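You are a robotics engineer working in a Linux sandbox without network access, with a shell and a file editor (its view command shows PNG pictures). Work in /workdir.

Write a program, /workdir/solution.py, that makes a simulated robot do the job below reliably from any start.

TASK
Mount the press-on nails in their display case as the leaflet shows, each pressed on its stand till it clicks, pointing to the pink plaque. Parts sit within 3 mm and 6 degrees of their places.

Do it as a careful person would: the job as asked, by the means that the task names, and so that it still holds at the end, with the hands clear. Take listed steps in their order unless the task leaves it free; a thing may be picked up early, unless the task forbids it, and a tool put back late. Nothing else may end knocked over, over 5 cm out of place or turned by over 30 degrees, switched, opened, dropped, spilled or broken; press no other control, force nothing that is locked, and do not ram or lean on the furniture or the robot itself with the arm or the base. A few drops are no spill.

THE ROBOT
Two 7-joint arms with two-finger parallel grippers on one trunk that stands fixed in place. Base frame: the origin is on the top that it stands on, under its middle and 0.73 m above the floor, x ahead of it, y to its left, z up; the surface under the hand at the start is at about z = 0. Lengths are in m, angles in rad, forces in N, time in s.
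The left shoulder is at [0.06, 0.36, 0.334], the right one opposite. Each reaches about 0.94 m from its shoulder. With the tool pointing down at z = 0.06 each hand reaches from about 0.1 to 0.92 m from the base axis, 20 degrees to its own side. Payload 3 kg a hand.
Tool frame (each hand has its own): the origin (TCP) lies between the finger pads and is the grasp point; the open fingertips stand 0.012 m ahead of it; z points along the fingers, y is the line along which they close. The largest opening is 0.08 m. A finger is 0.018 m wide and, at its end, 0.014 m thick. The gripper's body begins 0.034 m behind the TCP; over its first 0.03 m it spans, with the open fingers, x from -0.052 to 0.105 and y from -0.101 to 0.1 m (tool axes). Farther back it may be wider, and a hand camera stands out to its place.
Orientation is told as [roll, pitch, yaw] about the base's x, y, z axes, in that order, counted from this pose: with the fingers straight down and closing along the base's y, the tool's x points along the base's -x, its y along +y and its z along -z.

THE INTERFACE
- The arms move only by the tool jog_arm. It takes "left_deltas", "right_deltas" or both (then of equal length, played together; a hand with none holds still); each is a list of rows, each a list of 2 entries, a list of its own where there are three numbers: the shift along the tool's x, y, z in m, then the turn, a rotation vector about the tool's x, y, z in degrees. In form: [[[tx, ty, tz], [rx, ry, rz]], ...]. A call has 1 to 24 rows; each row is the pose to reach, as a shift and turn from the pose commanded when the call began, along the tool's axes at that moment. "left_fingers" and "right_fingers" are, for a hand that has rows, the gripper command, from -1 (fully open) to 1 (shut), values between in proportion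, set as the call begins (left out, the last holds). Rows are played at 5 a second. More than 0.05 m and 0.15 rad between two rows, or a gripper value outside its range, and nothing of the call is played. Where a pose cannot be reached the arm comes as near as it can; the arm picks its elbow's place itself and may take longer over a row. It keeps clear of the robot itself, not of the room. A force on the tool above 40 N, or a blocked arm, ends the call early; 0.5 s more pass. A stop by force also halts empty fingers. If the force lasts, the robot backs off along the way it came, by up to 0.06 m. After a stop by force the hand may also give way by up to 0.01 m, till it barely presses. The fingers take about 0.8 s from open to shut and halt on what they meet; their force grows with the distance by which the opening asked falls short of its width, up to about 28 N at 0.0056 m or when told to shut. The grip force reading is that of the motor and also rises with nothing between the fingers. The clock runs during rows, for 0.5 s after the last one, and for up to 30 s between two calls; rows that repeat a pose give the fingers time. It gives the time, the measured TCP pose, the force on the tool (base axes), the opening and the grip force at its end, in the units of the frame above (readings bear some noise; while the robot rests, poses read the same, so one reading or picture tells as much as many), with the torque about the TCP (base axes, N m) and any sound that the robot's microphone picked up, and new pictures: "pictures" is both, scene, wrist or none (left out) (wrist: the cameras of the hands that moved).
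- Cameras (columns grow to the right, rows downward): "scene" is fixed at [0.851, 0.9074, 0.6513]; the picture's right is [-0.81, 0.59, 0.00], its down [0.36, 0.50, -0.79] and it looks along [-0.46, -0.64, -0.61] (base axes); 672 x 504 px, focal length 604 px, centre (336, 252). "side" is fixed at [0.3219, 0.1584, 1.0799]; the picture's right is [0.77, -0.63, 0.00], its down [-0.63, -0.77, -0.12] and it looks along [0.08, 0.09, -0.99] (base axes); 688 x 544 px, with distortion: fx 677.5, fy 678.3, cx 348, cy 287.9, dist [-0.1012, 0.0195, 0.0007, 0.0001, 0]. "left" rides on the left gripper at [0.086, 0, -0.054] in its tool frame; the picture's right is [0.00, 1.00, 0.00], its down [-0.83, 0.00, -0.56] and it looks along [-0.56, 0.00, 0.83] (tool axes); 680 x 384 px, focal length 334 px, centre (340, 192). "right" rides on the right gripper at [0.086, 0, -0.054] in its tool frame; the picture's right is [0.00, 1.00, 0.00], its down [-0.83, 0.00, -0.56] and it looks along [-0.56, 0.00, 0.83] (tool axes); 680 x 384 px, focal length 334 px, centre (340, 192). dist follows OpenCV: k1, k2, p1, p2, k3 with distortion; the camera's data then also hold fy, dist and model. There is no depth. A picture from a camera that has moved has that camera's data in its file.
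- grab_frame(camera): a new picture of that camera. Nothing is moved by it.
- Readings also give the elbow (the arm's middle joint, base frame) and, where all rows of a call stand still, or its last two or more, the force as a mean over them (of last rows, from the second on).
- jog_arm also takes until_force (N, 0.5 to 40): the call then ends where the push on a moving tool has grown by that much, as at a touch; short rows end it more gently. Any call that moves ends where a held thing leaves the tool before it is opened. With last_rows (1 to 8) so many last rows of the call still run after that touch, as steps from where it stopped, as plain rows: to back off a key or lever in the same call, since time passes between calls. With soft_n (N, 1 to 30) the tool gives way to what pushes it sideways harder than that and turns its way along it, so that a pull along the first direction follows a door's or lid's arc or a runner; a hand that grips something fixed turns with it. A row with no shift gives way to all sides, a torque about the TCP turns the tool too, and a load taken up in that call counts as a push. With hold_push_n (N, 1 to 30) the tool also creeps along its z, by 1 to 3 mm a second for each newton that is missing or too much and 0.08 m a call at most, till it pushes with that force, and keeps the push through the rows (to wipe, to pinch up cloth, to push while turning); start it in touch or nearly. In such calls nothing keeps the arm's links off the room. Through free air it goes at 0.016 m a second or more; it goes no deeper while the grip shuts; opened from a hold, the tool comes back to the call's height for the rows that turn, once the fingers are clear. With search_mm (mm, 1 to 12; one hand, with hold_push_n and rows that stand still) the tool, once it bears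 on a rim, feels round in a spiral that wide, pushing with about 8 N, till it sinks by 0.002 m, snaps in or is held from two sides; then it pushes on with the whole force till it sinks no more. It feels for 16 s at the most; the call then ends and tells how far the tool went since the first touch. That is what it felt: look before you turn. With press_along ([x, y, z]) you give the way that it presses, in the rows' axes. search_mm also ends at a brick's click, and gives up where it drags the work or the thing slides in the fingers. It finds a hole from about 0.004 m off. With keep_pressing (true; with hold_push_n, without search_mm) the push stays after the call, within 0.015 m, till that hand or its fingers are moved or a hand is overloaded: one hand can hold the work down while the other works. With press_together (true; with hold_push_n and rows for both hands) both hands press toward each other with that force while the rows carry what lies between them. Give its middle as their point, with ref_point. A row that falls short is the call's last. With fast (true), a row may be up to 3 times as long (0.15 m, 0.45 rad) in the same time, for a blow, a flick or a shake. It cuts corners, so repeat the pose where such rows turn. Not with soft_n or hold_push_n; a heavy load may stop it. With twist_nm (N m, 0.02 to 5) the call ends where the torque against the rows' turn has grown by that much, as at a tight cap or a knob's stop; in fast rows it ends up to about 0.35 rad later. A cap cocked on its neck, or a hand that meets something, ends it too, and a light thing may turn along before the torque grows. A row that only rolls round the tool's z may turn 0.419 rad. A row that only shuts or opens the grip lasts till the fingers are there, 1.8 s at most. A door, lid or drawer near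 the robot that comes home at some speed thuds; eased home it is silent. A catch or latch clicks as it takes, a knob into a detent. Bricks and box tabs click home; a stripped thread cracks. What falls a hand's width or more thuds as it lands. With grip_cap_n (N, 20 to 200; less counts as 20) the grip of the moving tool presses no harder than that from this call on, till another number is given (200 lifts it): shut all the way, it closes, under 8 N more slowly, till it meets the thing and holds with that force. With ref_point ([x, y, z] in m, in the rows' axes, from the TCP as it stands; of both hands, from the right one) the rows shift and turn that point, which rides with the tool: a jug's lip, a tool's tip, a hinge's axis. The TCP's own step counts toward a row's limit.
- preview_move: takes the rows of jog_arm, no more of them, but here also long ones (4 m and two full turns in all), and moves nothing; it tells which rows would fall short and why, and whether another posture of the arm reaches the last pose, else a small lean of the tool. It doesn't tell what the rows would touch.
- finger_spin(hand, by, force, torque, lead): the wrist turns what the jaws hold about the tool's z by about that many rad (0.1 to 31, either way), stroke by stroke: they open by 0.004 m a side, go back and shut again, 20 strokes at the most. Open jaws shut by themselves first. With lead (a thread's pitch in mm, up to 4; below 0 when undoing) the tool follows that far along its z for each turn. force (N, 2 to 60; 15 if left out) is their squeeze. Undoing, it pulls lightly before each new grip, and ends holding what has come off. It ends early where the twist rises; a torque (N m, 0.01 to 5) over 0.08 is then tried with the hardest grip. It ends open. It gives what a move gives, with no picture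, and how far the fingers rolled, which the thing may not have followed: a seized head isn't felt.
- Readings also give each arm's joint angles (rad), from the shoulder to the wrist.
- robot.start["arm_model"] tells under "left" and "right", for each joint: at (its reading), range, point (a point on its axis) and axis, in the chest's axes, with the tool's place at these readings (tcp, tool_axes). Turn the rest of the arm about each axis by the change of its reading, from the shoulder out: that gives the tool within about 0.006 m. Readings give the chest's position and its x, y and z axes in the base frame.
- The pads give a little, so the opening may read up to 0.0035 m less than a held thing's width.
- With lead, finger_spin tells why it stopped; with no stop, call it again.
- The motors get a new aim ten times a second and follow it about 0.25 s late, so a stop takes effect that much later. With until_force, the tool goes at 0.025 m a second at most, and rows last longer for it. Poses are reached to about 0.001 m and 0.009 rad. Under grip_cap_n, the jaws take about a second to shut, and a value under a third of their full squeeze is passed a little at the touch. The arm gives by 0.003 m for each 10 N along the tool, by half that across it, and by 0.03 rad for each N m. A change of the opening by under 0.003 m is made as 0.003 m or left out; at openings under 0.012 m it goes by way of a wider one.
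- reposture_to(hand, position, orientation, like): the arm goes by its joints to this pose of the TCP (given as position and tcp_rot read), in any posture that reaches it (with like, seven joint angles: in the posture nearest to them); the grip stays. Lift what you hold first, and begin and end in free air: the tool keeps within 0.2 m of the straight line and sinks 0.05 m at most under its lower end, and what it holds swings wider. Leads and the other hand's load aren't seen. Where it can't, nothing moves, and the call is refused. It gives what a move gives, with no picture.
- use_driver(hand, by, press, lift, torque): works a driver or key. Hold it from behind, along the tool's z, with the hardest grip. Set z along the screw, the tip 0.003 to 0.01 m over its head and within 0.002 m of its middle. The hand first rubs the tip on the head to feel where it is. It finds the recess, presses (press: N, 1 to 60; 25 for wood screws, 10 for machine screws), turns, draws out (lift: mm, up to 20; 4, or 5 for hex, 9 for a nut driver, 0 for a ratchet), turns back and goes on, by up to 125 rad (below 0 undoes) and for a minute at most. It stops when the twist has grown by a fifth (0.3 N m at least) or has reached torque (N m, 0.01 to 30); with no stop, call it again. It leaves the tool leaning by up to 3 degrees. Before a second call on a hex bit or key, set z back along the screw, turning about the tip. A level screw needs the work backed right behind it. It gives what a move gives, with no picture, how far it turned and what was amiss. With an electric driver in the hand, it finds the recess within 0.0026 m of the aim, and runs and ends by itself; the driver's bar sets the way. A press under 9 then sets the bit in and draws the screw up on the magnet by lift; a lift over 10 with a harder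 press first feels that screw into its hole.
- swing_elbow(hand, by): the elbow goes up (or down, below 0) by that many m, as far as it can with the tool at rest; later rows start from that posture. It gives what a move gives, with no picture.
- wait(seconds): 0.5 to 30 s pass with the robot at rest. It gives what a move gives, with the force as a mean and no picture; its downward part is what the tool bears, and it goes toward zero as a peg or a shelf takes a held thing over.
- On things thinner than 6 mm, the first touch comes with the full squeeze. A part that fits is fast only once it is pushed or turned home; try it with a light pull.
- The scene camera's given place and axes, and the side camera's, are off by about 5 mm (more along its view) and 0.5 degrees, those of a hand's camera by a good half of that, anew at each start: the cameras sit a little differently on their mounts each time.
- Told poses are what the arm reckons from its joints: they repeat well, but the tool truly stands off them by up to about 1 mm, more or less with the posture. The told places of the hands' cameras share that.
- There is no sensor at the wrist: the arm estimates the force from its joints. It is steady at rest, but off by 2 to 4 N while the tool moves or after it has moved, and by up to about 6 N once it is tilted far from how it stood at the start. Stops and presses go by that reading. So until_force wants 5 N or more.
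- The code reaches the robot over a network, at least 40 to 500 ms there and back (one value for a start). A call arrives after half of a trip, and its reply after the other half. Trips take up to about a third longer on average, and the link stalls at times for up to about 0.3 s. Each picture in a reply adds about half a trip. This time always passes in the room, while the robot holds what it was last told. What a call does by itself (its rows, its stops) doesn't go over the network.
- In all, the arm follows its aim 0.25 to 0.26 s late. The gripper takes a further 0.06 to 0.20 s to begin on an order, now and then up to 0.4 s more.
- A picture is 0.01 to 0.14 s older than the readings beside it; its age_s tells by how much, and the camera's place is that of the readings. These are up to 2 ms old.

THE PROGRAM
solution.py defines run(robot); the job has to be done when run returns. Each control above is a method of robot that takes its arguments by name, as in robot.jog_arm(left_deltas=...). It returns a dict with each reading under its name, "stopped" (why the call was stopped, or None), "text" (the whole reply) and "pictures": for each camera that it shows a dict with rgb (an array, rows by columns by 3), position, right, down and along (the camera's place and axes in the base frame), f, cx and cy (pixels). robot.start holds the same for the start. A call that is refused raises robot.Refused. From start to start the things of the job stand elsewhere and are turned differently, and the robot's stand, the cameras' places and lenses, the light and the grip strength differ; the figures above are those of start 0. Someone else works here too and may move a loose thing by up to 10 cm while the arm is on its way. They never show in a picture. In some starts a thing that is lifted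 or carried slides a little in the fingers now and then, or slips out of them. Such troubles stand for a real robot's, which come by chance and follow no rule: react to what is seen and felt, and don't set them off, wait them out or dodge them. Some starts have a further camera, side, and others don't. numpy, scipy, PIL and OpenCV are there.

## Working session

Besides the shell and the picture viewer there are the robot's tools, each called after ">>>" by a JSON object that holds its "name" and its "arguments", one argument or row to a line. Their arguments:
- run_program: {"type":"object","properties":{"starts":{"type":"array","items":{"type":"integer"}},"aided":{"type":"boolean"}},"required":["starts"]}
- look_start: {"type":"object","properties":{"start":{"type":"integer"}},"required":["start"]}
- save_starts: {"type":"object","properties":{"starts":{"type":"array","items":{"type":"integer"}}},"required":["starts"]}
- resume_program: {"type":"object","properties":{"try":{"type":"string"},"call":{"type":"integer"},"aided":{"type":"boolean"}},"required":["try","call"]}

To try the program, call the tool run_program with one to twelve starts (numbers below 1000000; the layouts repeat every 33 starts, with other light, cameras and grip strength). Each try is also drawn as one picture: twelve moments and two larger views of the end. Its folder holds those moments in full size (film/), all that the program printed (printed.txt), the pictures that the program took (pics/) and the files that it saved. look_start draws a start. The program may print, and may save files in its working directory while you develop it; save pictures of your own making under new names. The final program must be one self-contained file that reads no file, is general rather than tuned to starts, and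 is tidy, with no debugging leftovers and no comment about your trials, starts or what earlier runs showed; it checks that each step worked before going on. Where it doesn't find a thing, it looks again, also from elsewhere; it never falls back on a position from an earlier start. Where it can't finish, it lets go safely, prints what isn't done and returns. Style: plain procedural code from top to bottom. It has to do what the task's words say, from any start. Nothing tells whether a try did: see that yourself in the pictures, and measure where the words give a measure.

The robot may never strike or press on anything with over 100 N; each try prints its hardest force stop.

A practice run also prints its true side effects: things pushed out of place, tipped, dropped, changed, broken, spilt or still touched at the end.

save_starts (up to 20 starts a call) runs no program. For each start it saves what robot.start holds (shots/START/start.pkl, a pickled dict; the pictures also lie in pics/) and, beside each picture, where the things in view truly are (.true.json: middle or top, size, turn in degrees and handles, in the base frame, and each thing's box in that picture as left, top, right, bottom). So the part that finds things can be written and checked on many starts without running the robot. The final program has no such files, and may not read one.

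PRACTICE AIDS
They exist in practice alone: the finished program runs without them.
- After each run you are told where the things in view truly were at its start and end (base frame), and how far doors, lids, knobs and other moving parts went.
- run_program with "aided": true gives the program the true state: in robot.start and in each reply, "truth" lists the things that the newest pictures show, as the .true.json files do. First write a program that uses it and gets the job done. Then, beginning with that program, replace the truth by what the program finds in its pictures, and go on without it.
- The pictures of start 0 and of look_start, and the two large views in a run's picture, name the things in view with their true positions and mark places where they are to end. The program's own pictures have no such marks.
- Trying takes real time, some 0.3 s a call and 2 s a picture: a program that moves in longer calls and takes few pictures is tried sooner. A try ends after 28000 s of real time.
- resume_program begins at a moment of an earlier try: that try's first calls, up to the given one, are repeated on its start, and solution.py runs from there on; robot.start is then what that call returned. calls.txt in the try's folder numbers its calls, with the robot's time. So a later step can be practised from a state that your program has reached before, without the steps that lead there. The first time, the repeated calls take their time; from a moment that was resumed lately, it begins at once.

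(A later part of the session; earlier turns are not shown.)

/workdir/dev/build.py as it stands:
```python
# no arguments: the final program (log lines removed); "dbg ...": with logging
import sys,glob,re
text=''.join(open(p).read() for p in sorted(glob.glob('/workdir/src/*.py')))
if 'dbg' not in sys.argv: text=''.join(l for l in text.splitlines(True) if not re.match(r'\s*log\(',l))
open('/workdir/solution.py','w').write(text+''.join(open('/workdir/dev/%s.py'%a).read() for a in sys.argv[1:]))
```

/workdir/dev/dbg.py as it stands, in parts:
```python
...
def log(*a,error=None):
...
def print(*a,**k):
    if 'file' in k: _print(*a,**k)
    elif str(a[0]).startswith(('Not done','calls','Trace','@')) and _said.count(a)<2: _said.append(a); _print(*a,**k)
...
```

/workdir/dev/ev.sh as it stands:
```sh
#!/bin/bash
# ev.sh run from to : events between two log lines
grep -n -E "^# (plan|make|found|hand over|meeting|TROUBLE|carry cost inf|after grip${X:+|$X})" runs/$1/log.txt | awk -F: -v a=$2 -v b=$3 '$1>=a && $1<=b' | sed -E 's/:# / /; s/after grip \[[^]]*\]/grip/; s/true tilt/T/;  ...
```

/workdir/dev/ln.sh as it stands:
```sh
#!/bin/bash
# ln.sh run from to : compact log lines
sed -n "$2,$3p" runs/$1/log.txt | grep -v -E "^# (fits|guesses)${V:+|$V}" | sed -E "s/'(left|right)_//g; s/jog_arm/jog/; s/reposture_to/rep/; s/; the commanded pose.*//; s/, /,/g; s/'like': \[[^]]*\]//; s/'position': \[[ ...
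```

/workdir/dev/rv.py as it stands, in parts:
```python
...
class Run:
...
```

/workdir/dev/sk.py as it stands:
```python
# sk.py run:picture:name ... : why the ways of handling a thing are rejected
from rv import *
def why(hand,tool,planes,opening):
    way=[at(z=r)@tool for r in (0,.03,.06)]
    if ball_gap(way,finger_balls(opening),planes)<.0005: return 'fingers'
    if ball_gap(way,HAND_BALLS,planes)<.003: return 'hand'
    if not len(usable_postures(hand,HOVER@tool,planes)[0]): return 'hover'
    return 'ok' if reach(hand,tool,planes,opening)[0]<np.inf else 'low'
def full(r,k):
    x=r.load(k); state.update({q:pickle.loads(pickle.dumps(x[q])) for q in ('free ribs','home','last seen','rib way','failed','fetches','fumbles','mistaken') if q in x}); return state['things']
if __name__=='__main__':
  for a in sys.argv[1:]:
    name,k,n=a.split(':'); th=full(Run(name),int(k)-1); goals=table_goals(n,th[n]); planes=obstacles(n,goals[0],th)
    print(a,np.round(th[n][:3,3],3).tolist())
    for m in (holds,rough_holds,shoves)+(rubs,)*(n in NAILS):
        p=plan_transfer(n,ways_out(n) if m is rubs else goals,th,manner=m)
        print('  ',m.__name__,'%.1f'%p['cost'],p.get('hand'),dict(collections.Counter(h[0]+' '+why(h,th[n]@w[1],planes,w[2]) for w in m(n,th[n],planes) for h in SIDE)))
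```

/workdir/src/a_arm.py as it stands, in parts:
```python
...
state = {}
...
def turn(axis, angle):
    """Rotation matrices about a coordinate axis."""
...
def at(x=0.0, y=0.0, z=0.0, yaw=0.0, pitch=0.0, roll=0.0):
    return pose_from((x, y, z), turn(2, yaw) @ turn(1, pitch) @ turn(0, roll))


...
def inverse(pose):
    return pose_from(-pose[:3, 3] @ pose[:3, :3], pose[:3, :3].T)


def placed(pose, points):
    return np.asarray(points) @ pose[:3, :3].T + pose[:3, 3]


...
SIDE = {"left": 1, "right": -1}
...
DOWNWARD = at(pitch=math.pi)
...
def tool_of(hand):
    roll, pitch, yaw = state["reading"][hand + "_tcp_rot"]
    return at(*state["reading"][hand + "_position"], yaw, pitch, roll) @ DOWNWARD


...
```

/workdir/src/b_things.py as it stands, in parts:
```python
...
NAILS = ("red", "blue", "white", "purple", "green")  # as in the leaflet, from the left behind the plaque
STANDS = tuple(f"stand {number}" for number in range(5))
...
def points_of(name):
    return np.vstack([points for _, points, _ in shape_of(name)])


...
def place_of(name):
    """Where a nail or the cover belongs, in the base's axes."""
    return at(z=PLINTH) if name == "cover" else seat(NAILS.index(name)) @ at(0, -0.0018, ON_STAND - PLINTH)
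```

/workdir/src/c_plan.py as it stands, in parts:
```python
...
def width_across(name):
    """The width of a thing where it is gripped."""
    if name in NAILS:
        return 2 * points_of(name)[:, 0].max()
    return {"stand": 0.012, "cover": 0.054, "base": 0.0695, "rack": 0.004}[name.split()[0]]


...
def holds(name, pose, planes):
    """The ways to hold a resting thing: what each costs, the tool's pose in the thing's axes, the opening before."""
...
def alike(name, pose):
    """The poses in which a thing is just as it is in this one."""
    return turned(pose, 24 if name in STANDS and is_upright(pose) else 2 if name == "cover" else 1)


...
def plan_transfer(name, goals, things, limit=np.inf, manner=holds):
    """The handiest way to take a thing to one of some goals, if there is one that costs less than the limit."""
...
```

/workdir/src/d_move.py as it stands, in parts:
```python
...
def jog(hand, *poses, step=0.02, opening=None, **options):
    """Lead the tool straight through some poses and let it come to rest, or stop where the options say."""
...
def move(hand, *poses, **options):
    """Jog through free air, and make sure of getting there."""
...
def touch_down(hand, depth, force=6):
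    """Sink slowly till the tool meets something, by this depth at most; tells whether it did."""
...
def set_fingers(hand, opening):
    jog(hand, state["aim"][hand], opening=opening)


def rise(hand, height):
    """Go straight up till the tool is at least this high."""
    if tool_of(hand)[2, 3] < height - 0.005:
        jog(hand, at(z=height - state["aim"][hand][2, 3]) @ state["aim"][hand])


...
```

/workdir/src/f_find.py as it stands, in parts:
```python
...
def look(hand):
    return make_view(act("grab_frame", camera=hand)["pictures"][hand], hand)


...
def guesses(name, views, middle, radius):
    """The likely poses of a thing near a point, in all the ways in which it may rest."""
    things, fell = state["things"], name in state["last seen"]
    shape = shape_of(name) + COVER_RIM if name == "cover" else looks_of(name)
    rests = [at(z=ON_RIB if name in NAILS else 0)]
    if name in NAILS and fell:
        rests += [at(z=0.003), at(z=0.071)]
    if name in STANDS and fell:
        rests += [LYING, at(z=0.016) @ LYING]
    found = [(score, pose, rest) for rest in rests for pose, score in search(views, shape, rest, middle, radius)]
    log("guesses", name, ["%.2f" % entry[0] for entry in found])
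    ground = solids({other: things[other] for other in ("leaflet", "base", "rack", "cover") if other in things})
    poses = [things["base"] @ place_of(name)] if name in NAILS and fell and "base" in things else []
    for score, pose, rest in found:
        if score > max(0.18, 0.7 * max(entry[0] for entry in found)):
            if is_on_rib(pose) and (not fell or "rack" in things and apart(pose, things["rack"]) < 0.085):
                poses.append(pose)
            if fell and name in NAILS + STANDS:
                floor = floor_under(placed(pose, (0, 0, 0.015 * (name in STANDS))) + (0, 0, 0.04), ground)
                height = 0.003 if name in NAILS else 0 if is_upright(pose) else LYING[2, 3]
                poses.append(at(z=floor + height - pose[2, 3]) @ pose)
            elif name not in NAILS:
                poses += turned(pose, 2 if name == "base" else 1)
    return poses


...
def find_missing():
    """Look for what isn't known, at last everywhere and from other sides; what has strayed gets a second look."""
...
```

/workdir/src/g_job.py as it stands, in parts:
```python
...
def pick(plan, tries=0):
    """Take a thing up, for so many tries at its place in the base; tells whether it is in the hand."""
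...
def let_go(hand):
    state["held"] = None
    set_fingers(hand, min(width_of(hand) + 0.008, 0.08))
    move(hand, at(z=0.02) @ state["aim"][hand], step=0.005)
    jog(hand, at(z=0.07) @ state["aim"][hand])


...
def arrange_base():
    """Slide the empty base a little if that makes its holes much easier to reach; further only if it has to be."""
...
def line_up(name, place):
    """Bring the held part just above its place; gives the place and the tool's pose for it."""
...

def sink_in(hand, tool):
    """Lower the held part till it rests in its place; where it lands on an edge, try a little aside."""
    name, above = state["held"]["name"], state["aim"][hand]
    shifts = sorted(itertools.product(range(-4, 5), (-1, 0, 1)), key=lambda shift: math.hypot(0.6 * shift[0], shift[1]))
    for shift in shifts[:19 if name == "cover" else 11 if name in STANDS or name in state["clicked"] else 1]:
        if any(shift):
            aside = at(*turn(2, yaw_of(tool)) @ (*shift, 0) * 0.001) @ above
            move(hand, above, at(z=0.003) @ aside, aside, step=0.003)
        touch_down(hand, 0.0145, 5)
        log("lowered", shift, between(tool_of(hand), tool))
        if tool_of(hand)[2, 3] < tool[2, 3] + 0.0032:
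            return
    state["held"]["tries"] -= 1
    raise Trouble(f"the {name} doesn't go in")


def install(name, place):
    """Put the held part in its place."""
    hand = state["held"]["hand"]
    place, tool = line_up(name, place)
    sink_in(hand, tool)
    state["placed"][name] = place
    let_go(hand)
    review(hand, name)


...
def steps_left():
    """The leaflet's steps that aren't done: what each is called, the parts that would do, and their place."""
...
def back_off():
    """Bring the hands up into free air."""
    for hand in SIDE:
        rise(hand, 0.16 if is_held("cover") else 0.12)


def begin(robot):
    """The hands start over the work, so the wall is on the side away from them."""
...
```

View /tmp/v.png

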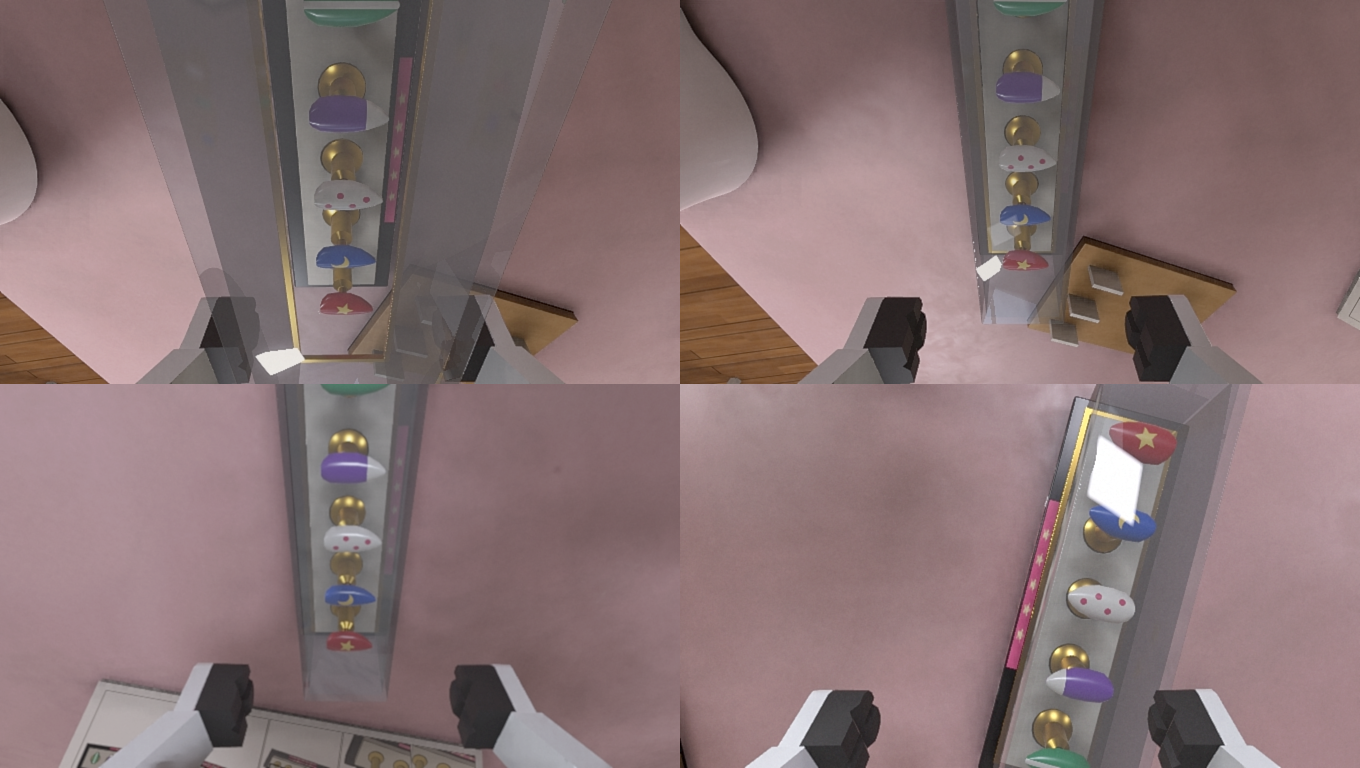

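```bash
cd /workdir && W=170 dev/ln.sh 052_start518 839 856; echo ----; X="lowered|in hand|placed" W=120 dev/ev.sh 052_start519 180 420 64
```

```text
# before grip [0.0 0.1 -0.4 -0.1 0.1 -0.0]
438 jog r {(2,[[0.0,0.0,0.0]),fingers': 1.0} [0.602,0.2391,0.0558] [-0.002,-0.201,1.153] F [-1.9,-1.2,1.6] w 0.054
# after grip [0.0 0.0 -0.3 -0.1 0.1 -0.0] 0.054 asked 0 holds
439 jog r {(4,[[-0.0024,0.0,-0.0118])} [0.6021,0.2391,0.0678] [-0.002,-0.201,1.153] F [-1.3,0.1,-1.2] w 0.054
440 jog r {(5,[[-0.0155,0.0,-0.0764])} [0.6028,0.2394,0.1397] [0.005,-0.202,1.152] F [-1.1,0.1,0.8] w 0.0 ['stopped in row 4 (right hand): the held thing left the tool
# TROUBLE cover the cover slipped out of the fingers
441 rep r {} [0.367,0.1536,0.1939] [-0.007,-0.003,1.54] F [-2.6,-0.3,0.7] w 0.0
442 rep r {} [0.3157,-0.2258,0.279] [-0.003,0.002,0.993] F [-2.3,1.0,1.0] w 0.0
443 rep r {} [0.324,-0.3203,0.3309] [0.002,0.005,0.752] F [-2.4,1.6,-0.2] w 0.0
444 rep l {} [0.6654,0.2479,0.2074] [-0.004,0.59,-1.049] F [-0.5,1.3,-1.0] w 0.08
445 picture 98 left
446 rep l {} [0.5804,0.1634,0.2067] [-0.004,0.59,-1.049] F [0.7,2.4,-0.2] w 0.08
447 picture 99 left
# found cover | err -0.0 0.9 0.4 yaw 0 tilt 0 T 0
448 rep l {} [0.3797,0.3589,0.1971] [-0.004,0.591,-1.05] F [0.2,2.1,-1.7] w 0.08
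449 picture 100 left
----
181 in hand stand 2 0.62 0.15 moved [-0.0 -0.0 0.1 -0.0 -0.0 0.0] | err -0.4 -0.9 1.0 yaw 0 tilt 0 T 0
187 in hand stand 2 0.53 0.13 moved [-0.1 0.1 0.1 -0.1 -0.0 0.0] | err -0.6 -1.0 0.3 yaw 0 tilt 0 T 0
195 lowered (0, 0) [1.2 -0.1 4.9 0.3 -0.1 0.2]
198 lowered (-1, 0) [0.0 0.3 5.8 0.3 -0.1 0.2]
201 lowered (1, 0) [1.8 0.2 3.9 0.3 -0.1 0.2]
204 lowered (0, -1) [0.9 0.8 5.5 0.3 -0.1 0.2]
207 lowered (0, 1) [1.1 -0.9 5.7 0.3 0.4 0.2]
210 lowered (-1, -1) [0.7 1.4 5.8 0.3 -0.1 0.2]
213 lowered (-1, 1) [-0.1 -0.8 6.1 0.2 -0.1 -0.2]
216 lowered (1, -1) [2.1 0.7 3.8 0.3 -0.1 0.2]
219 lowered (1, 1) [2.1 -0.1 4.1 0.3 -0.1 0.2]
222 lowered (-2, 0) [-1.2 -0.0 6.4 0.2 0.3 0.2]
225 lowered (2, 0) [2.6 0.0 3.9 0.3 -0.1 0.2]
226 TROUBLE stand in hole 3 the stand 2 doesn't go in
231 in hand stand 2 0.63 0.15 moved [-0.0 -0.0 0.1 -0.0 -0.0 0.0] | err -0.7 -0.4 0.3 yaw 0 tilt 0 T 0
237 in hand stand 2 0.53 0.13 moved [-0.1 0.0 0.1 -0.1 -0.0 0.0] | err -0.0 -0.5 0.7 yaw 0 tilt 0 T 0
243 lowered (0, 0) [1.4 0.2 4.8 0.0 -0.3 0.0]
246 lowered (-1, 0) [-0.5 -0.1 5.9 -0.1 0.2 0.0]
249 lowered (1, 0) [2.2 0.1 3.4 0.0 -0.3 0.0]
252 lowered (0, -1) [1.3 -0.1 4.8 0.0 -0.3 0.0]
255 lowered (0, 1) [0.7 -0.7 5.7 0.0 0.1 0.0]
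258 lowered (-1, -1) [-0.5 0.8 5.8 0.2 -0.4 0.0]
261 lowered (-1, 1) [0.4 -1.2 5.8 0.0 0.1 0.0]
264 lowered (1, -1) [2.4 0.9 3.7 0.2 -0.4 0.0]
267 lowered (1, 1) [1.6 -0.7 4.8 0.0 0.1 0.0]
270 lowered (-2, 0) [-1.6 -0.8 6.0 0.0 0.1 0.0]
273 lowered (2, 0) [2.9 0.2 3.8 0.0 -0.4 -0.1]
274 TROUBLE stand in hole 3 the stand 2 doesn't go in
276 TROUBLE stand in hole 3 the stand 2 slipped out of the fingers
284 found stand 2 | err -0.2 -1.5 9.0 yaw 0 tilt 0 T 0
291 placed stand 4 0.76 [-0.5 -0.2 -0.0 0.0 -0.0 0.0] | err 0.9 -1.4 1.4 yaw 0 tilt 0 T 0
292 placed stand 0 0.81 [-0.1 -0.6 0.0 0.0 -0.0 -0.0] | err 0.0 -2.5 1.4 yaw 0 tilt 0 T 0
293 plan stand 2 right cost 0.9 lean -0.00
309 grip 0.011 asked 0 holds
315 in hand stand 2 0.48 0.48 moved [0.0 -0.1 -5.0 0.1 0.0 0.0] | err 1.6 2.1 3.6 yaw 0 tilt 0 T 0
321 in hand stand 2 0.42 0.43 moved [-0.0 0.1 -5.4 -0.0 -0.0 0.0] | err 1.7 2.6 3.7 yaw 0 tilt 0 T 0
327 lowered (0, 0) [-1.0 -0.2 8.8 0.0 -0.3 0.3]
330 lowered (-1, 0) [-1.9 0.1 8.0 0.2 0.4 0.2]
333 lowered (1, 0) [0.5 0.2 8.2 0.0 -0.4 0.2]
336 lowered (0, -1) [-0.2 0.7 8.1 0.0 -0.4 0.2]
339 lowered (0, 1) [-0.5 -0.9 7.8 0.2 0.4 -0.2]
342 lowered (-1, -1) [-1.3 0.5 7.5 0.5 0.1 0.3]
345 lowered (-1, 1) [-1.8 -0.0 7.3 0.0 -0.3 0.3]
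348 lowered (1, -1) [0.8 0.3 7.5 -0.2 0.0 0.2]
351 lowered (1, 1) [0.5 -0.8 7.5 0.0 -0.3 0.2]
354 lowered (-2, 0) [-2.9 -0.2 6.6 0.4 0.0 0.2]
357 lowered (2, 0) [1.9 0.2 7.4 0.0 -0.3 0.2]
358 TROUBLE stand in hole 3 the stand 2 doesn't go in
363 in hand stand 2 0.22 0.19 moved [-0.0 -0.0 -0.4 0.0 -0.0 0.0] | err 2.0 2.4 7.5 yaw 0 tilt 0 T 14
369 in hand stand 2 0.20 0.19 moved [0.0 -0.0 -0.2 0.0 -0.0 -0.0] | err 2.0 3.0 8.0 yaw 0 tilt 0 T 14
374 lowered (0, 0) [-0.1 -0.8 7.7 0.0 -0.1 -0.1]
377 lowered (-1, 0) [-1.2 0.9 8.5 0.0 0.0 -0.1]
380 lowered (1, 0) [1.5 -0.4 8.1 0.0 0.0 -0.1]
383 lowered (0, -1) [-0.5 1.1 8.4 0.0 0.0 -0.1]
386 lowered (0, 1) [-0.7 -0.5 7.1 0.0 0.0 -0.1]
389 lowered (-1, -1) [-0.5 0.1 7.8 0.0 0.0 0.5]
392 lowered (-1, 1) [-1.5 -0.7 6.7 0.0 0.0 -0.1]
395 lowered (1, -1) [2.1 0.7 8.2 0.0 0.0 -0.1]
398 lowered (1, 1) [0.2 -1.0 7.1 0.0 0.0 -0.1]
401 lowered (-2, 0) [-1.5 -0.5 6.6 0.0 0.0 -0.1]
404 lowered (2, 0) [2.5 0.6 8.2 -0.4 -0.3 -0.0]
405 TROUBLE stand in hole 3 the stand 2 doesn't go in
```

```bash
cd /workdir && W=150 dev/ev.sh 052_start519 150 180 5; W=150 dev/ln.sh 052_start519 179 198; W=170 dev/ln.sh 052_start519 272 290; W=120 dev/ev.sh 052_start519 405 520 14; cd dev; sed -n 1,12p pv.py | cut -c1-250
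```

```text
160 plan stand 2 left cost 1.6 lean -0.25
175 grip 0.0115 asked 0 holds
87 rep l {} [0.3606,0.2295,0.1297] [0.0,-0.251,-2.714] F [0.3,-0.7,0.3] w 0.0112
88 picture 26 left
# in hand stand 2 0.62 0.15 moved [-0.0 -0.0 0.1 -0.0 -0.0 0.0] | err -0.4 -0.9 1.0 yaw 0 tilt 0 T 0
# confirm base 0.65 moved [1.1 1.6 0.7 0.0 -0.1 0.1] | err 1.0 -0.1 7.9 yaw -0 tilt 0 T 0
89 jog l {(5,[[0.0159,0.002,0.0624]),uf: 12} [0.3613,0.2285,0.065] [-0.002,-0.251,-2.714] F [-1.9,-2.9,0.6] w 0.0112
90 picture 27 left
# in hand stand 2 0.53 0.13 moved [-0.1 0.1 0.1 -0.1 -0.0 0.0] | err -0.6 -1.0 0.3 yaw 0 tilt 0 T 0
# confirm base 0.42 moved [0.2 0.0 -0.4 -0.0 0.1 -0.1] | err 0.9 -0.2 7.5 yaw -0 tilt 0 T 0
91 jog l {(6,[[0.0035,0.0001,0.0144]),uf: 8} [0.3611,0.2287,0.0501] [-0.002,-0.251,-2.714] F [-0.5,-2.4,0.9] w 0.0112
92 jog l {(6,[[-0.0004,0.0003,-0.0001])} [0.3606,0.2275,0.05] [-0.002,-0.251,-2.714] F [0.1,-2.0,1.0] w 0.0112
93 jog l {(7,[[0.0003,-0.0005,-0.0003])} [0.3606,0.2281,0.0508] [-0.002,-0.251,-2.714] F [-1.0,0.1,1.2] w 0.0112
94 jog l {(6,[[0.0003,-0.0,0.0003])} [0.3608,0.2282,0.0502] [0.005,-0.25,-2.711] F [-1.3,0.1,-0.1] w 0.0112
95 jog l {(11,[[0.0036,-0.0001,0.014]),uf: 5} [0.3609,0.2282,0.0449] [0.005,-0.25,-2.709] F [-1.6,-0.1,1.1] w 0.0112 ["F 
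# lowered (0,0) [1.2 -0.1 4.9 0.3 -0.1 0.2]
96 jog l {(7,[[-0.0001,-0.0002,-0.0056])} [0.3618,0.2291,0.0503] [0.005,-0.25,-2.71] F [-1.7,-0.6,0.0] w 0.0112
97 jog l {(11,[[0.0036,-0.0001,0.014]),uf: 5} [0.362,0.2291,0.0454] [0.005,-0.25,-2.709] F [-0.7,-0.7,-0.6] w 0.0112 ['F passed its limit at 40 N (the
# lowered (-1,0) [0.0 0.3 5.8 0.3 -0.1 0.2]
143 jog l {(11,[[0.0036,-0.0,0.0141]),uf: 5} [0.359,0.2275,0.0444] [0.0,-0.245,-2.714] F [0.0,-0.3,0.2] w 0.0112 ["F 
# lowered (2,0) [2.9 0.2 3.8 0.0 -0.4 -0.1]
# TROUBLE stand in hole 3 the stand 2 doesn't go in
144 jog l {(5,[[-0.0183,0.0,-0.0733])} [0.3578,0.2271,0.1197] [0.002,-0.243,-2.713] F [-0.9,-1.0,-1.3] w 0.0 ['stopped in row 5 (left hand): the held thing left the tool
# TROUBLE stand in hole 3 the stand 2 slipped out of the fingers
145 jog l {(2,[[0.0,0.0,0.0]),fingers': -1.0} [0.358,0.227,0.1197] [0.002,-0.245,-2.713] F [-0.9,-1.0,-1.1] w 0.08
146 rep l {} [0.3993,0.2298,0.2071] [-0.005,0.588,-1.578] F [0.6,-2.0,-1.0] w 0.08
147 picture 30 left
148 rep l {} [0.3148,0.1442,0.2074] [0.002,0.59,-1.567] F [1.4,-2.5,-0.8] w 0.08
149 picture 31 left
# found stand 2 | err -0.2 -1.5 9.0 yaw 0 tilt 0 T 0
150 rep l {} [0.3974,0.2249,0.1984] [-0.003,0.586,-1.567] F [2.0,-3.3,-0.1] w 0.08
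151 picture 32 left
152 rep l {} [0.3234,0.151,0.1982] [0.002,0.59,-1.569] F [1.5,-2.0,0.1] w 0.08
153 picture 33 left
# confirm base 0.73 moved [1.5 0.1 -0.9 0.0 -0.0 0.2] | err 0.1 -1.6 6.9 yaw -0 tilt 0 T 0
405 TROUBLE stand in hole 3 the stand 2 doesn't go in
424 found stand 2 | err 0.5 -2.4 1.0 yaw 0 tilt 0 T 0
433 plan stand 2 right cost 0.9 lean -0.00
449 grip 0.011 asked 0 holds
476 plan stand 1 left cost 1.6 lean 0.25
491 grip 0.011 asked 0 holds
518 plan stand 3 left cost 1.5 lean 0.25
# pv.py run k... : crops around the hand of logged pictures (k = picture number as in the log)
from rv import *
r=Run(sys.argv[1]); ims=[]; Z=float(os.environ.get('Z',1.5)); B=[int(x) for x in os.environ.get('B','190,110,300,240').split(',')]
for k in map(int,sys.argv[2:]):
    v=r.view(k-1); th=state['things']; items=[(looks_of(n),th[n]) for n in th if n in os.environ.get('N','').split(',')]
    ims.append(draw(v,items,B,Z))
    if os.environ.get('T'): ims.append(cv2.resize(tint_pic(v)[B[1]:B[1]+B[3],B[0]:B[0]+B[2]],None,fx=Z,fy=Z))
n=int(os.environ.get('C',3)); ims+=[0*ims[0]]*(-len(ims)%n)
cv2.imwrite('/tmp/v.png',np.vstack([np.hstack(ims[i:i+n]) for i in range(0,len(ims),n)]))
```

```bash
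cd /workdir && python3 - <<'E'
import cv2,glob,numpy as np
def pic(r,k):
    f=sorted((f for f in glob.glob('runs/%s/pics/*.png'%r) if '/000_' not in f),key=lambda f:int(f.split('/')[-1].split('_')[0])); return cv2.imread(f[k-1])
a=cv2.imread('start0/pics/000_scene.png'); b=cv2.imread('start0/pics/000_side.png')
top=np.hstack([pic('052_start519',26),pic('052_start519',27)])
bot=np.hstack([cv2.resize(a,(680,510)),cv2.resize(b,(680,538))[:510]])
cv2.imwrite('/tmp/v.png',(255*(np.vstack([top,bot])/255)**.8).astype('uint8'))
E
cd dev; python3 - <<'E'
from sk import *
r=Run('052_start519'); th=full(r,26)
tool=at(.359,.2275,.0444,-2.714,-.245)@DOWNWARD
for n,p in th.items():
    if n in ('cover','leaflet','rack')+STANDS:
        q=placed(inverse(tool)@p,points_of(n)); q=q[q[:,2]<-.02]
        if len(q): q=q[np.linalg.norm(q[:,:2],axis=1).argsort()[:3 if n=='cover' else 1]]; print(n,np.round(q,3).tolist())
E
```

```text
leaflet [[0.273, 0.104, -0.022]]
cover [[0.062, 0.062, -0.04], [0.087, 0.057, -0.046], [0.112, 0.052, -0.052]]
stand 0 [[0.027, -0.018, -0.023]]
stand 1 [[0.122, -0.24, -0.03]]
stand 2 [[0.001, 0.0, -0.026]]
stand 3 [[0.244, -0.133, -0.023]]
stand 4 [[0.059, -0.037, -0.031]]
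```

View /tmp/v.png

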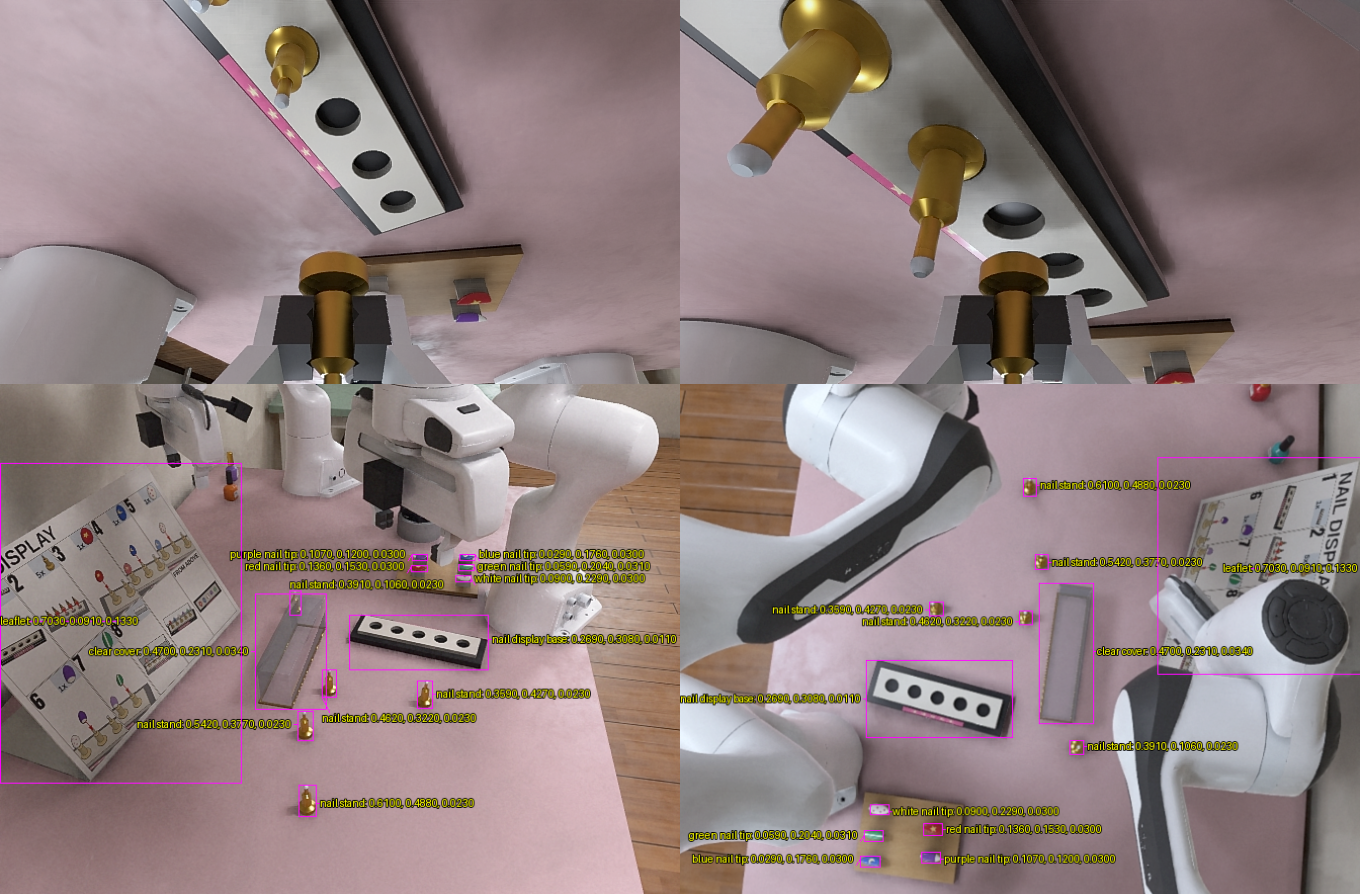

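```bash
cd /workdir && cat > /tmp/e.py <<'EOF'
import sys; sys.path.insert(0,'/workdir/dev'); from ed import *
sub(G,'''def install(name, place):''','''def settle_cover(hand):
    """One end of the cover may still ride on the lining, so ease it along both ways and let it sink each time."""
    middle, lengthwise = at(z=0.001) @ state["aim"][hand], state["things"]["base"][:3, 0]
    state["held"] = None
    for shift in (0.0045, -0.0045):
        set_fingers(hand, width_across("cover") + 0.006)
        set_fingers(hand, 0)
        jog(hand, at(z=0.001) @ state["aim"][hand], at(*shift * lengthwise) @ middle, step=0.002, until_force=15)


def install(name, place):''')
sub(G,'''    sink_in(hand, tool)
    state["placed"][name] = place
''','''    sink_in(hand, tool)
    state["placed"][name] = place
    if name == "cover":
        settle_cover(hand)
''')
sub(F,'''    poses = [things["base"] @ place_of(name)] if name in NAILS and fell and "base" in things else []
''','''    places = [place for _, names, place in steps_left() if name in names and name != "cover"]
    poses = [things["base"] @ place for place in places if fell and "base" in things]
''')
EOF
python3 /tmp/e.py; cat > dev/exp_cover.py <<'E'


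def cover_truth(tag,hand):
    look(hand); T={t['name']:t for t in state['robot'].truth}; c,b=T['clear cover'],T['nail display base']
    d=(np.array(c['centre'])-b['centre'])@turn(2,math.radians(b['yaw']))
    print('@',tag,np.round(1000*d,1).tolist(),c.get('tilt'),'base',b['centre'][:2])
def _run(robot):
    begin(robot)
    for hand in SIDE: rise(hand,.34)
    for _ in range(3):
        try:
            back_off(); find_missing()
            if not state['base arranged']: arrange_base()
            back_off()
            th=state['things']; place=place_of('cover'); goals=alike('cover',th['base']@place)
            k=int(1e4*abs(robot.start['pictures']['scene']['position'][0]))%6
            want=(0,.03,.06,.09,-.06,-.09)[k]
            plan=plan_transfer('cover',goals,th,manner=lambda *a:[(w[0]-30*abs(want),)+w[1:] for w in holds(*a) if abs(w[1][0,3]-want)<.01])
            if plan['cost']==np.inf: plan=plan_transfer('cover',goals,th)
            plan['manner']=holds
            if pick(plan,3): break
        except Trouble as e: log('TROUBLE',e)
    hand=plan['hand']; back_off()
    place,tool=line_up('cover',place)
    sink_in(hand,tool); print('@ grip %.2f lean %.2f seated z %.1f'%(plan['hold'][0,3],math.asin(tool[2,0]),1000*(tool_of(hand)-tool)[2,3]))
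    s=1 if int(1e4*abs(robot.start['pictures']['scene']['position'][1]))%2 else -1
    a=at(z=.012)@state['aim'][hand]; move(hand,a,at(*s*.003*th['base'][:3,0])@a,step=.003)
    touch_down(hand,.0145,9); print('@ tilted z %.1f'%(1000*(tool_of(hand)-tool)[2,3]),state['reading'][hand+'_torque']); cover_truth('before',hand)
    state['placed']['cover']=place; settle_cover(hand); let_go(hand); cover_truth('after',hand)
E
python3 dev/build.py dbg exp_cover
```

```text
(no output)
```

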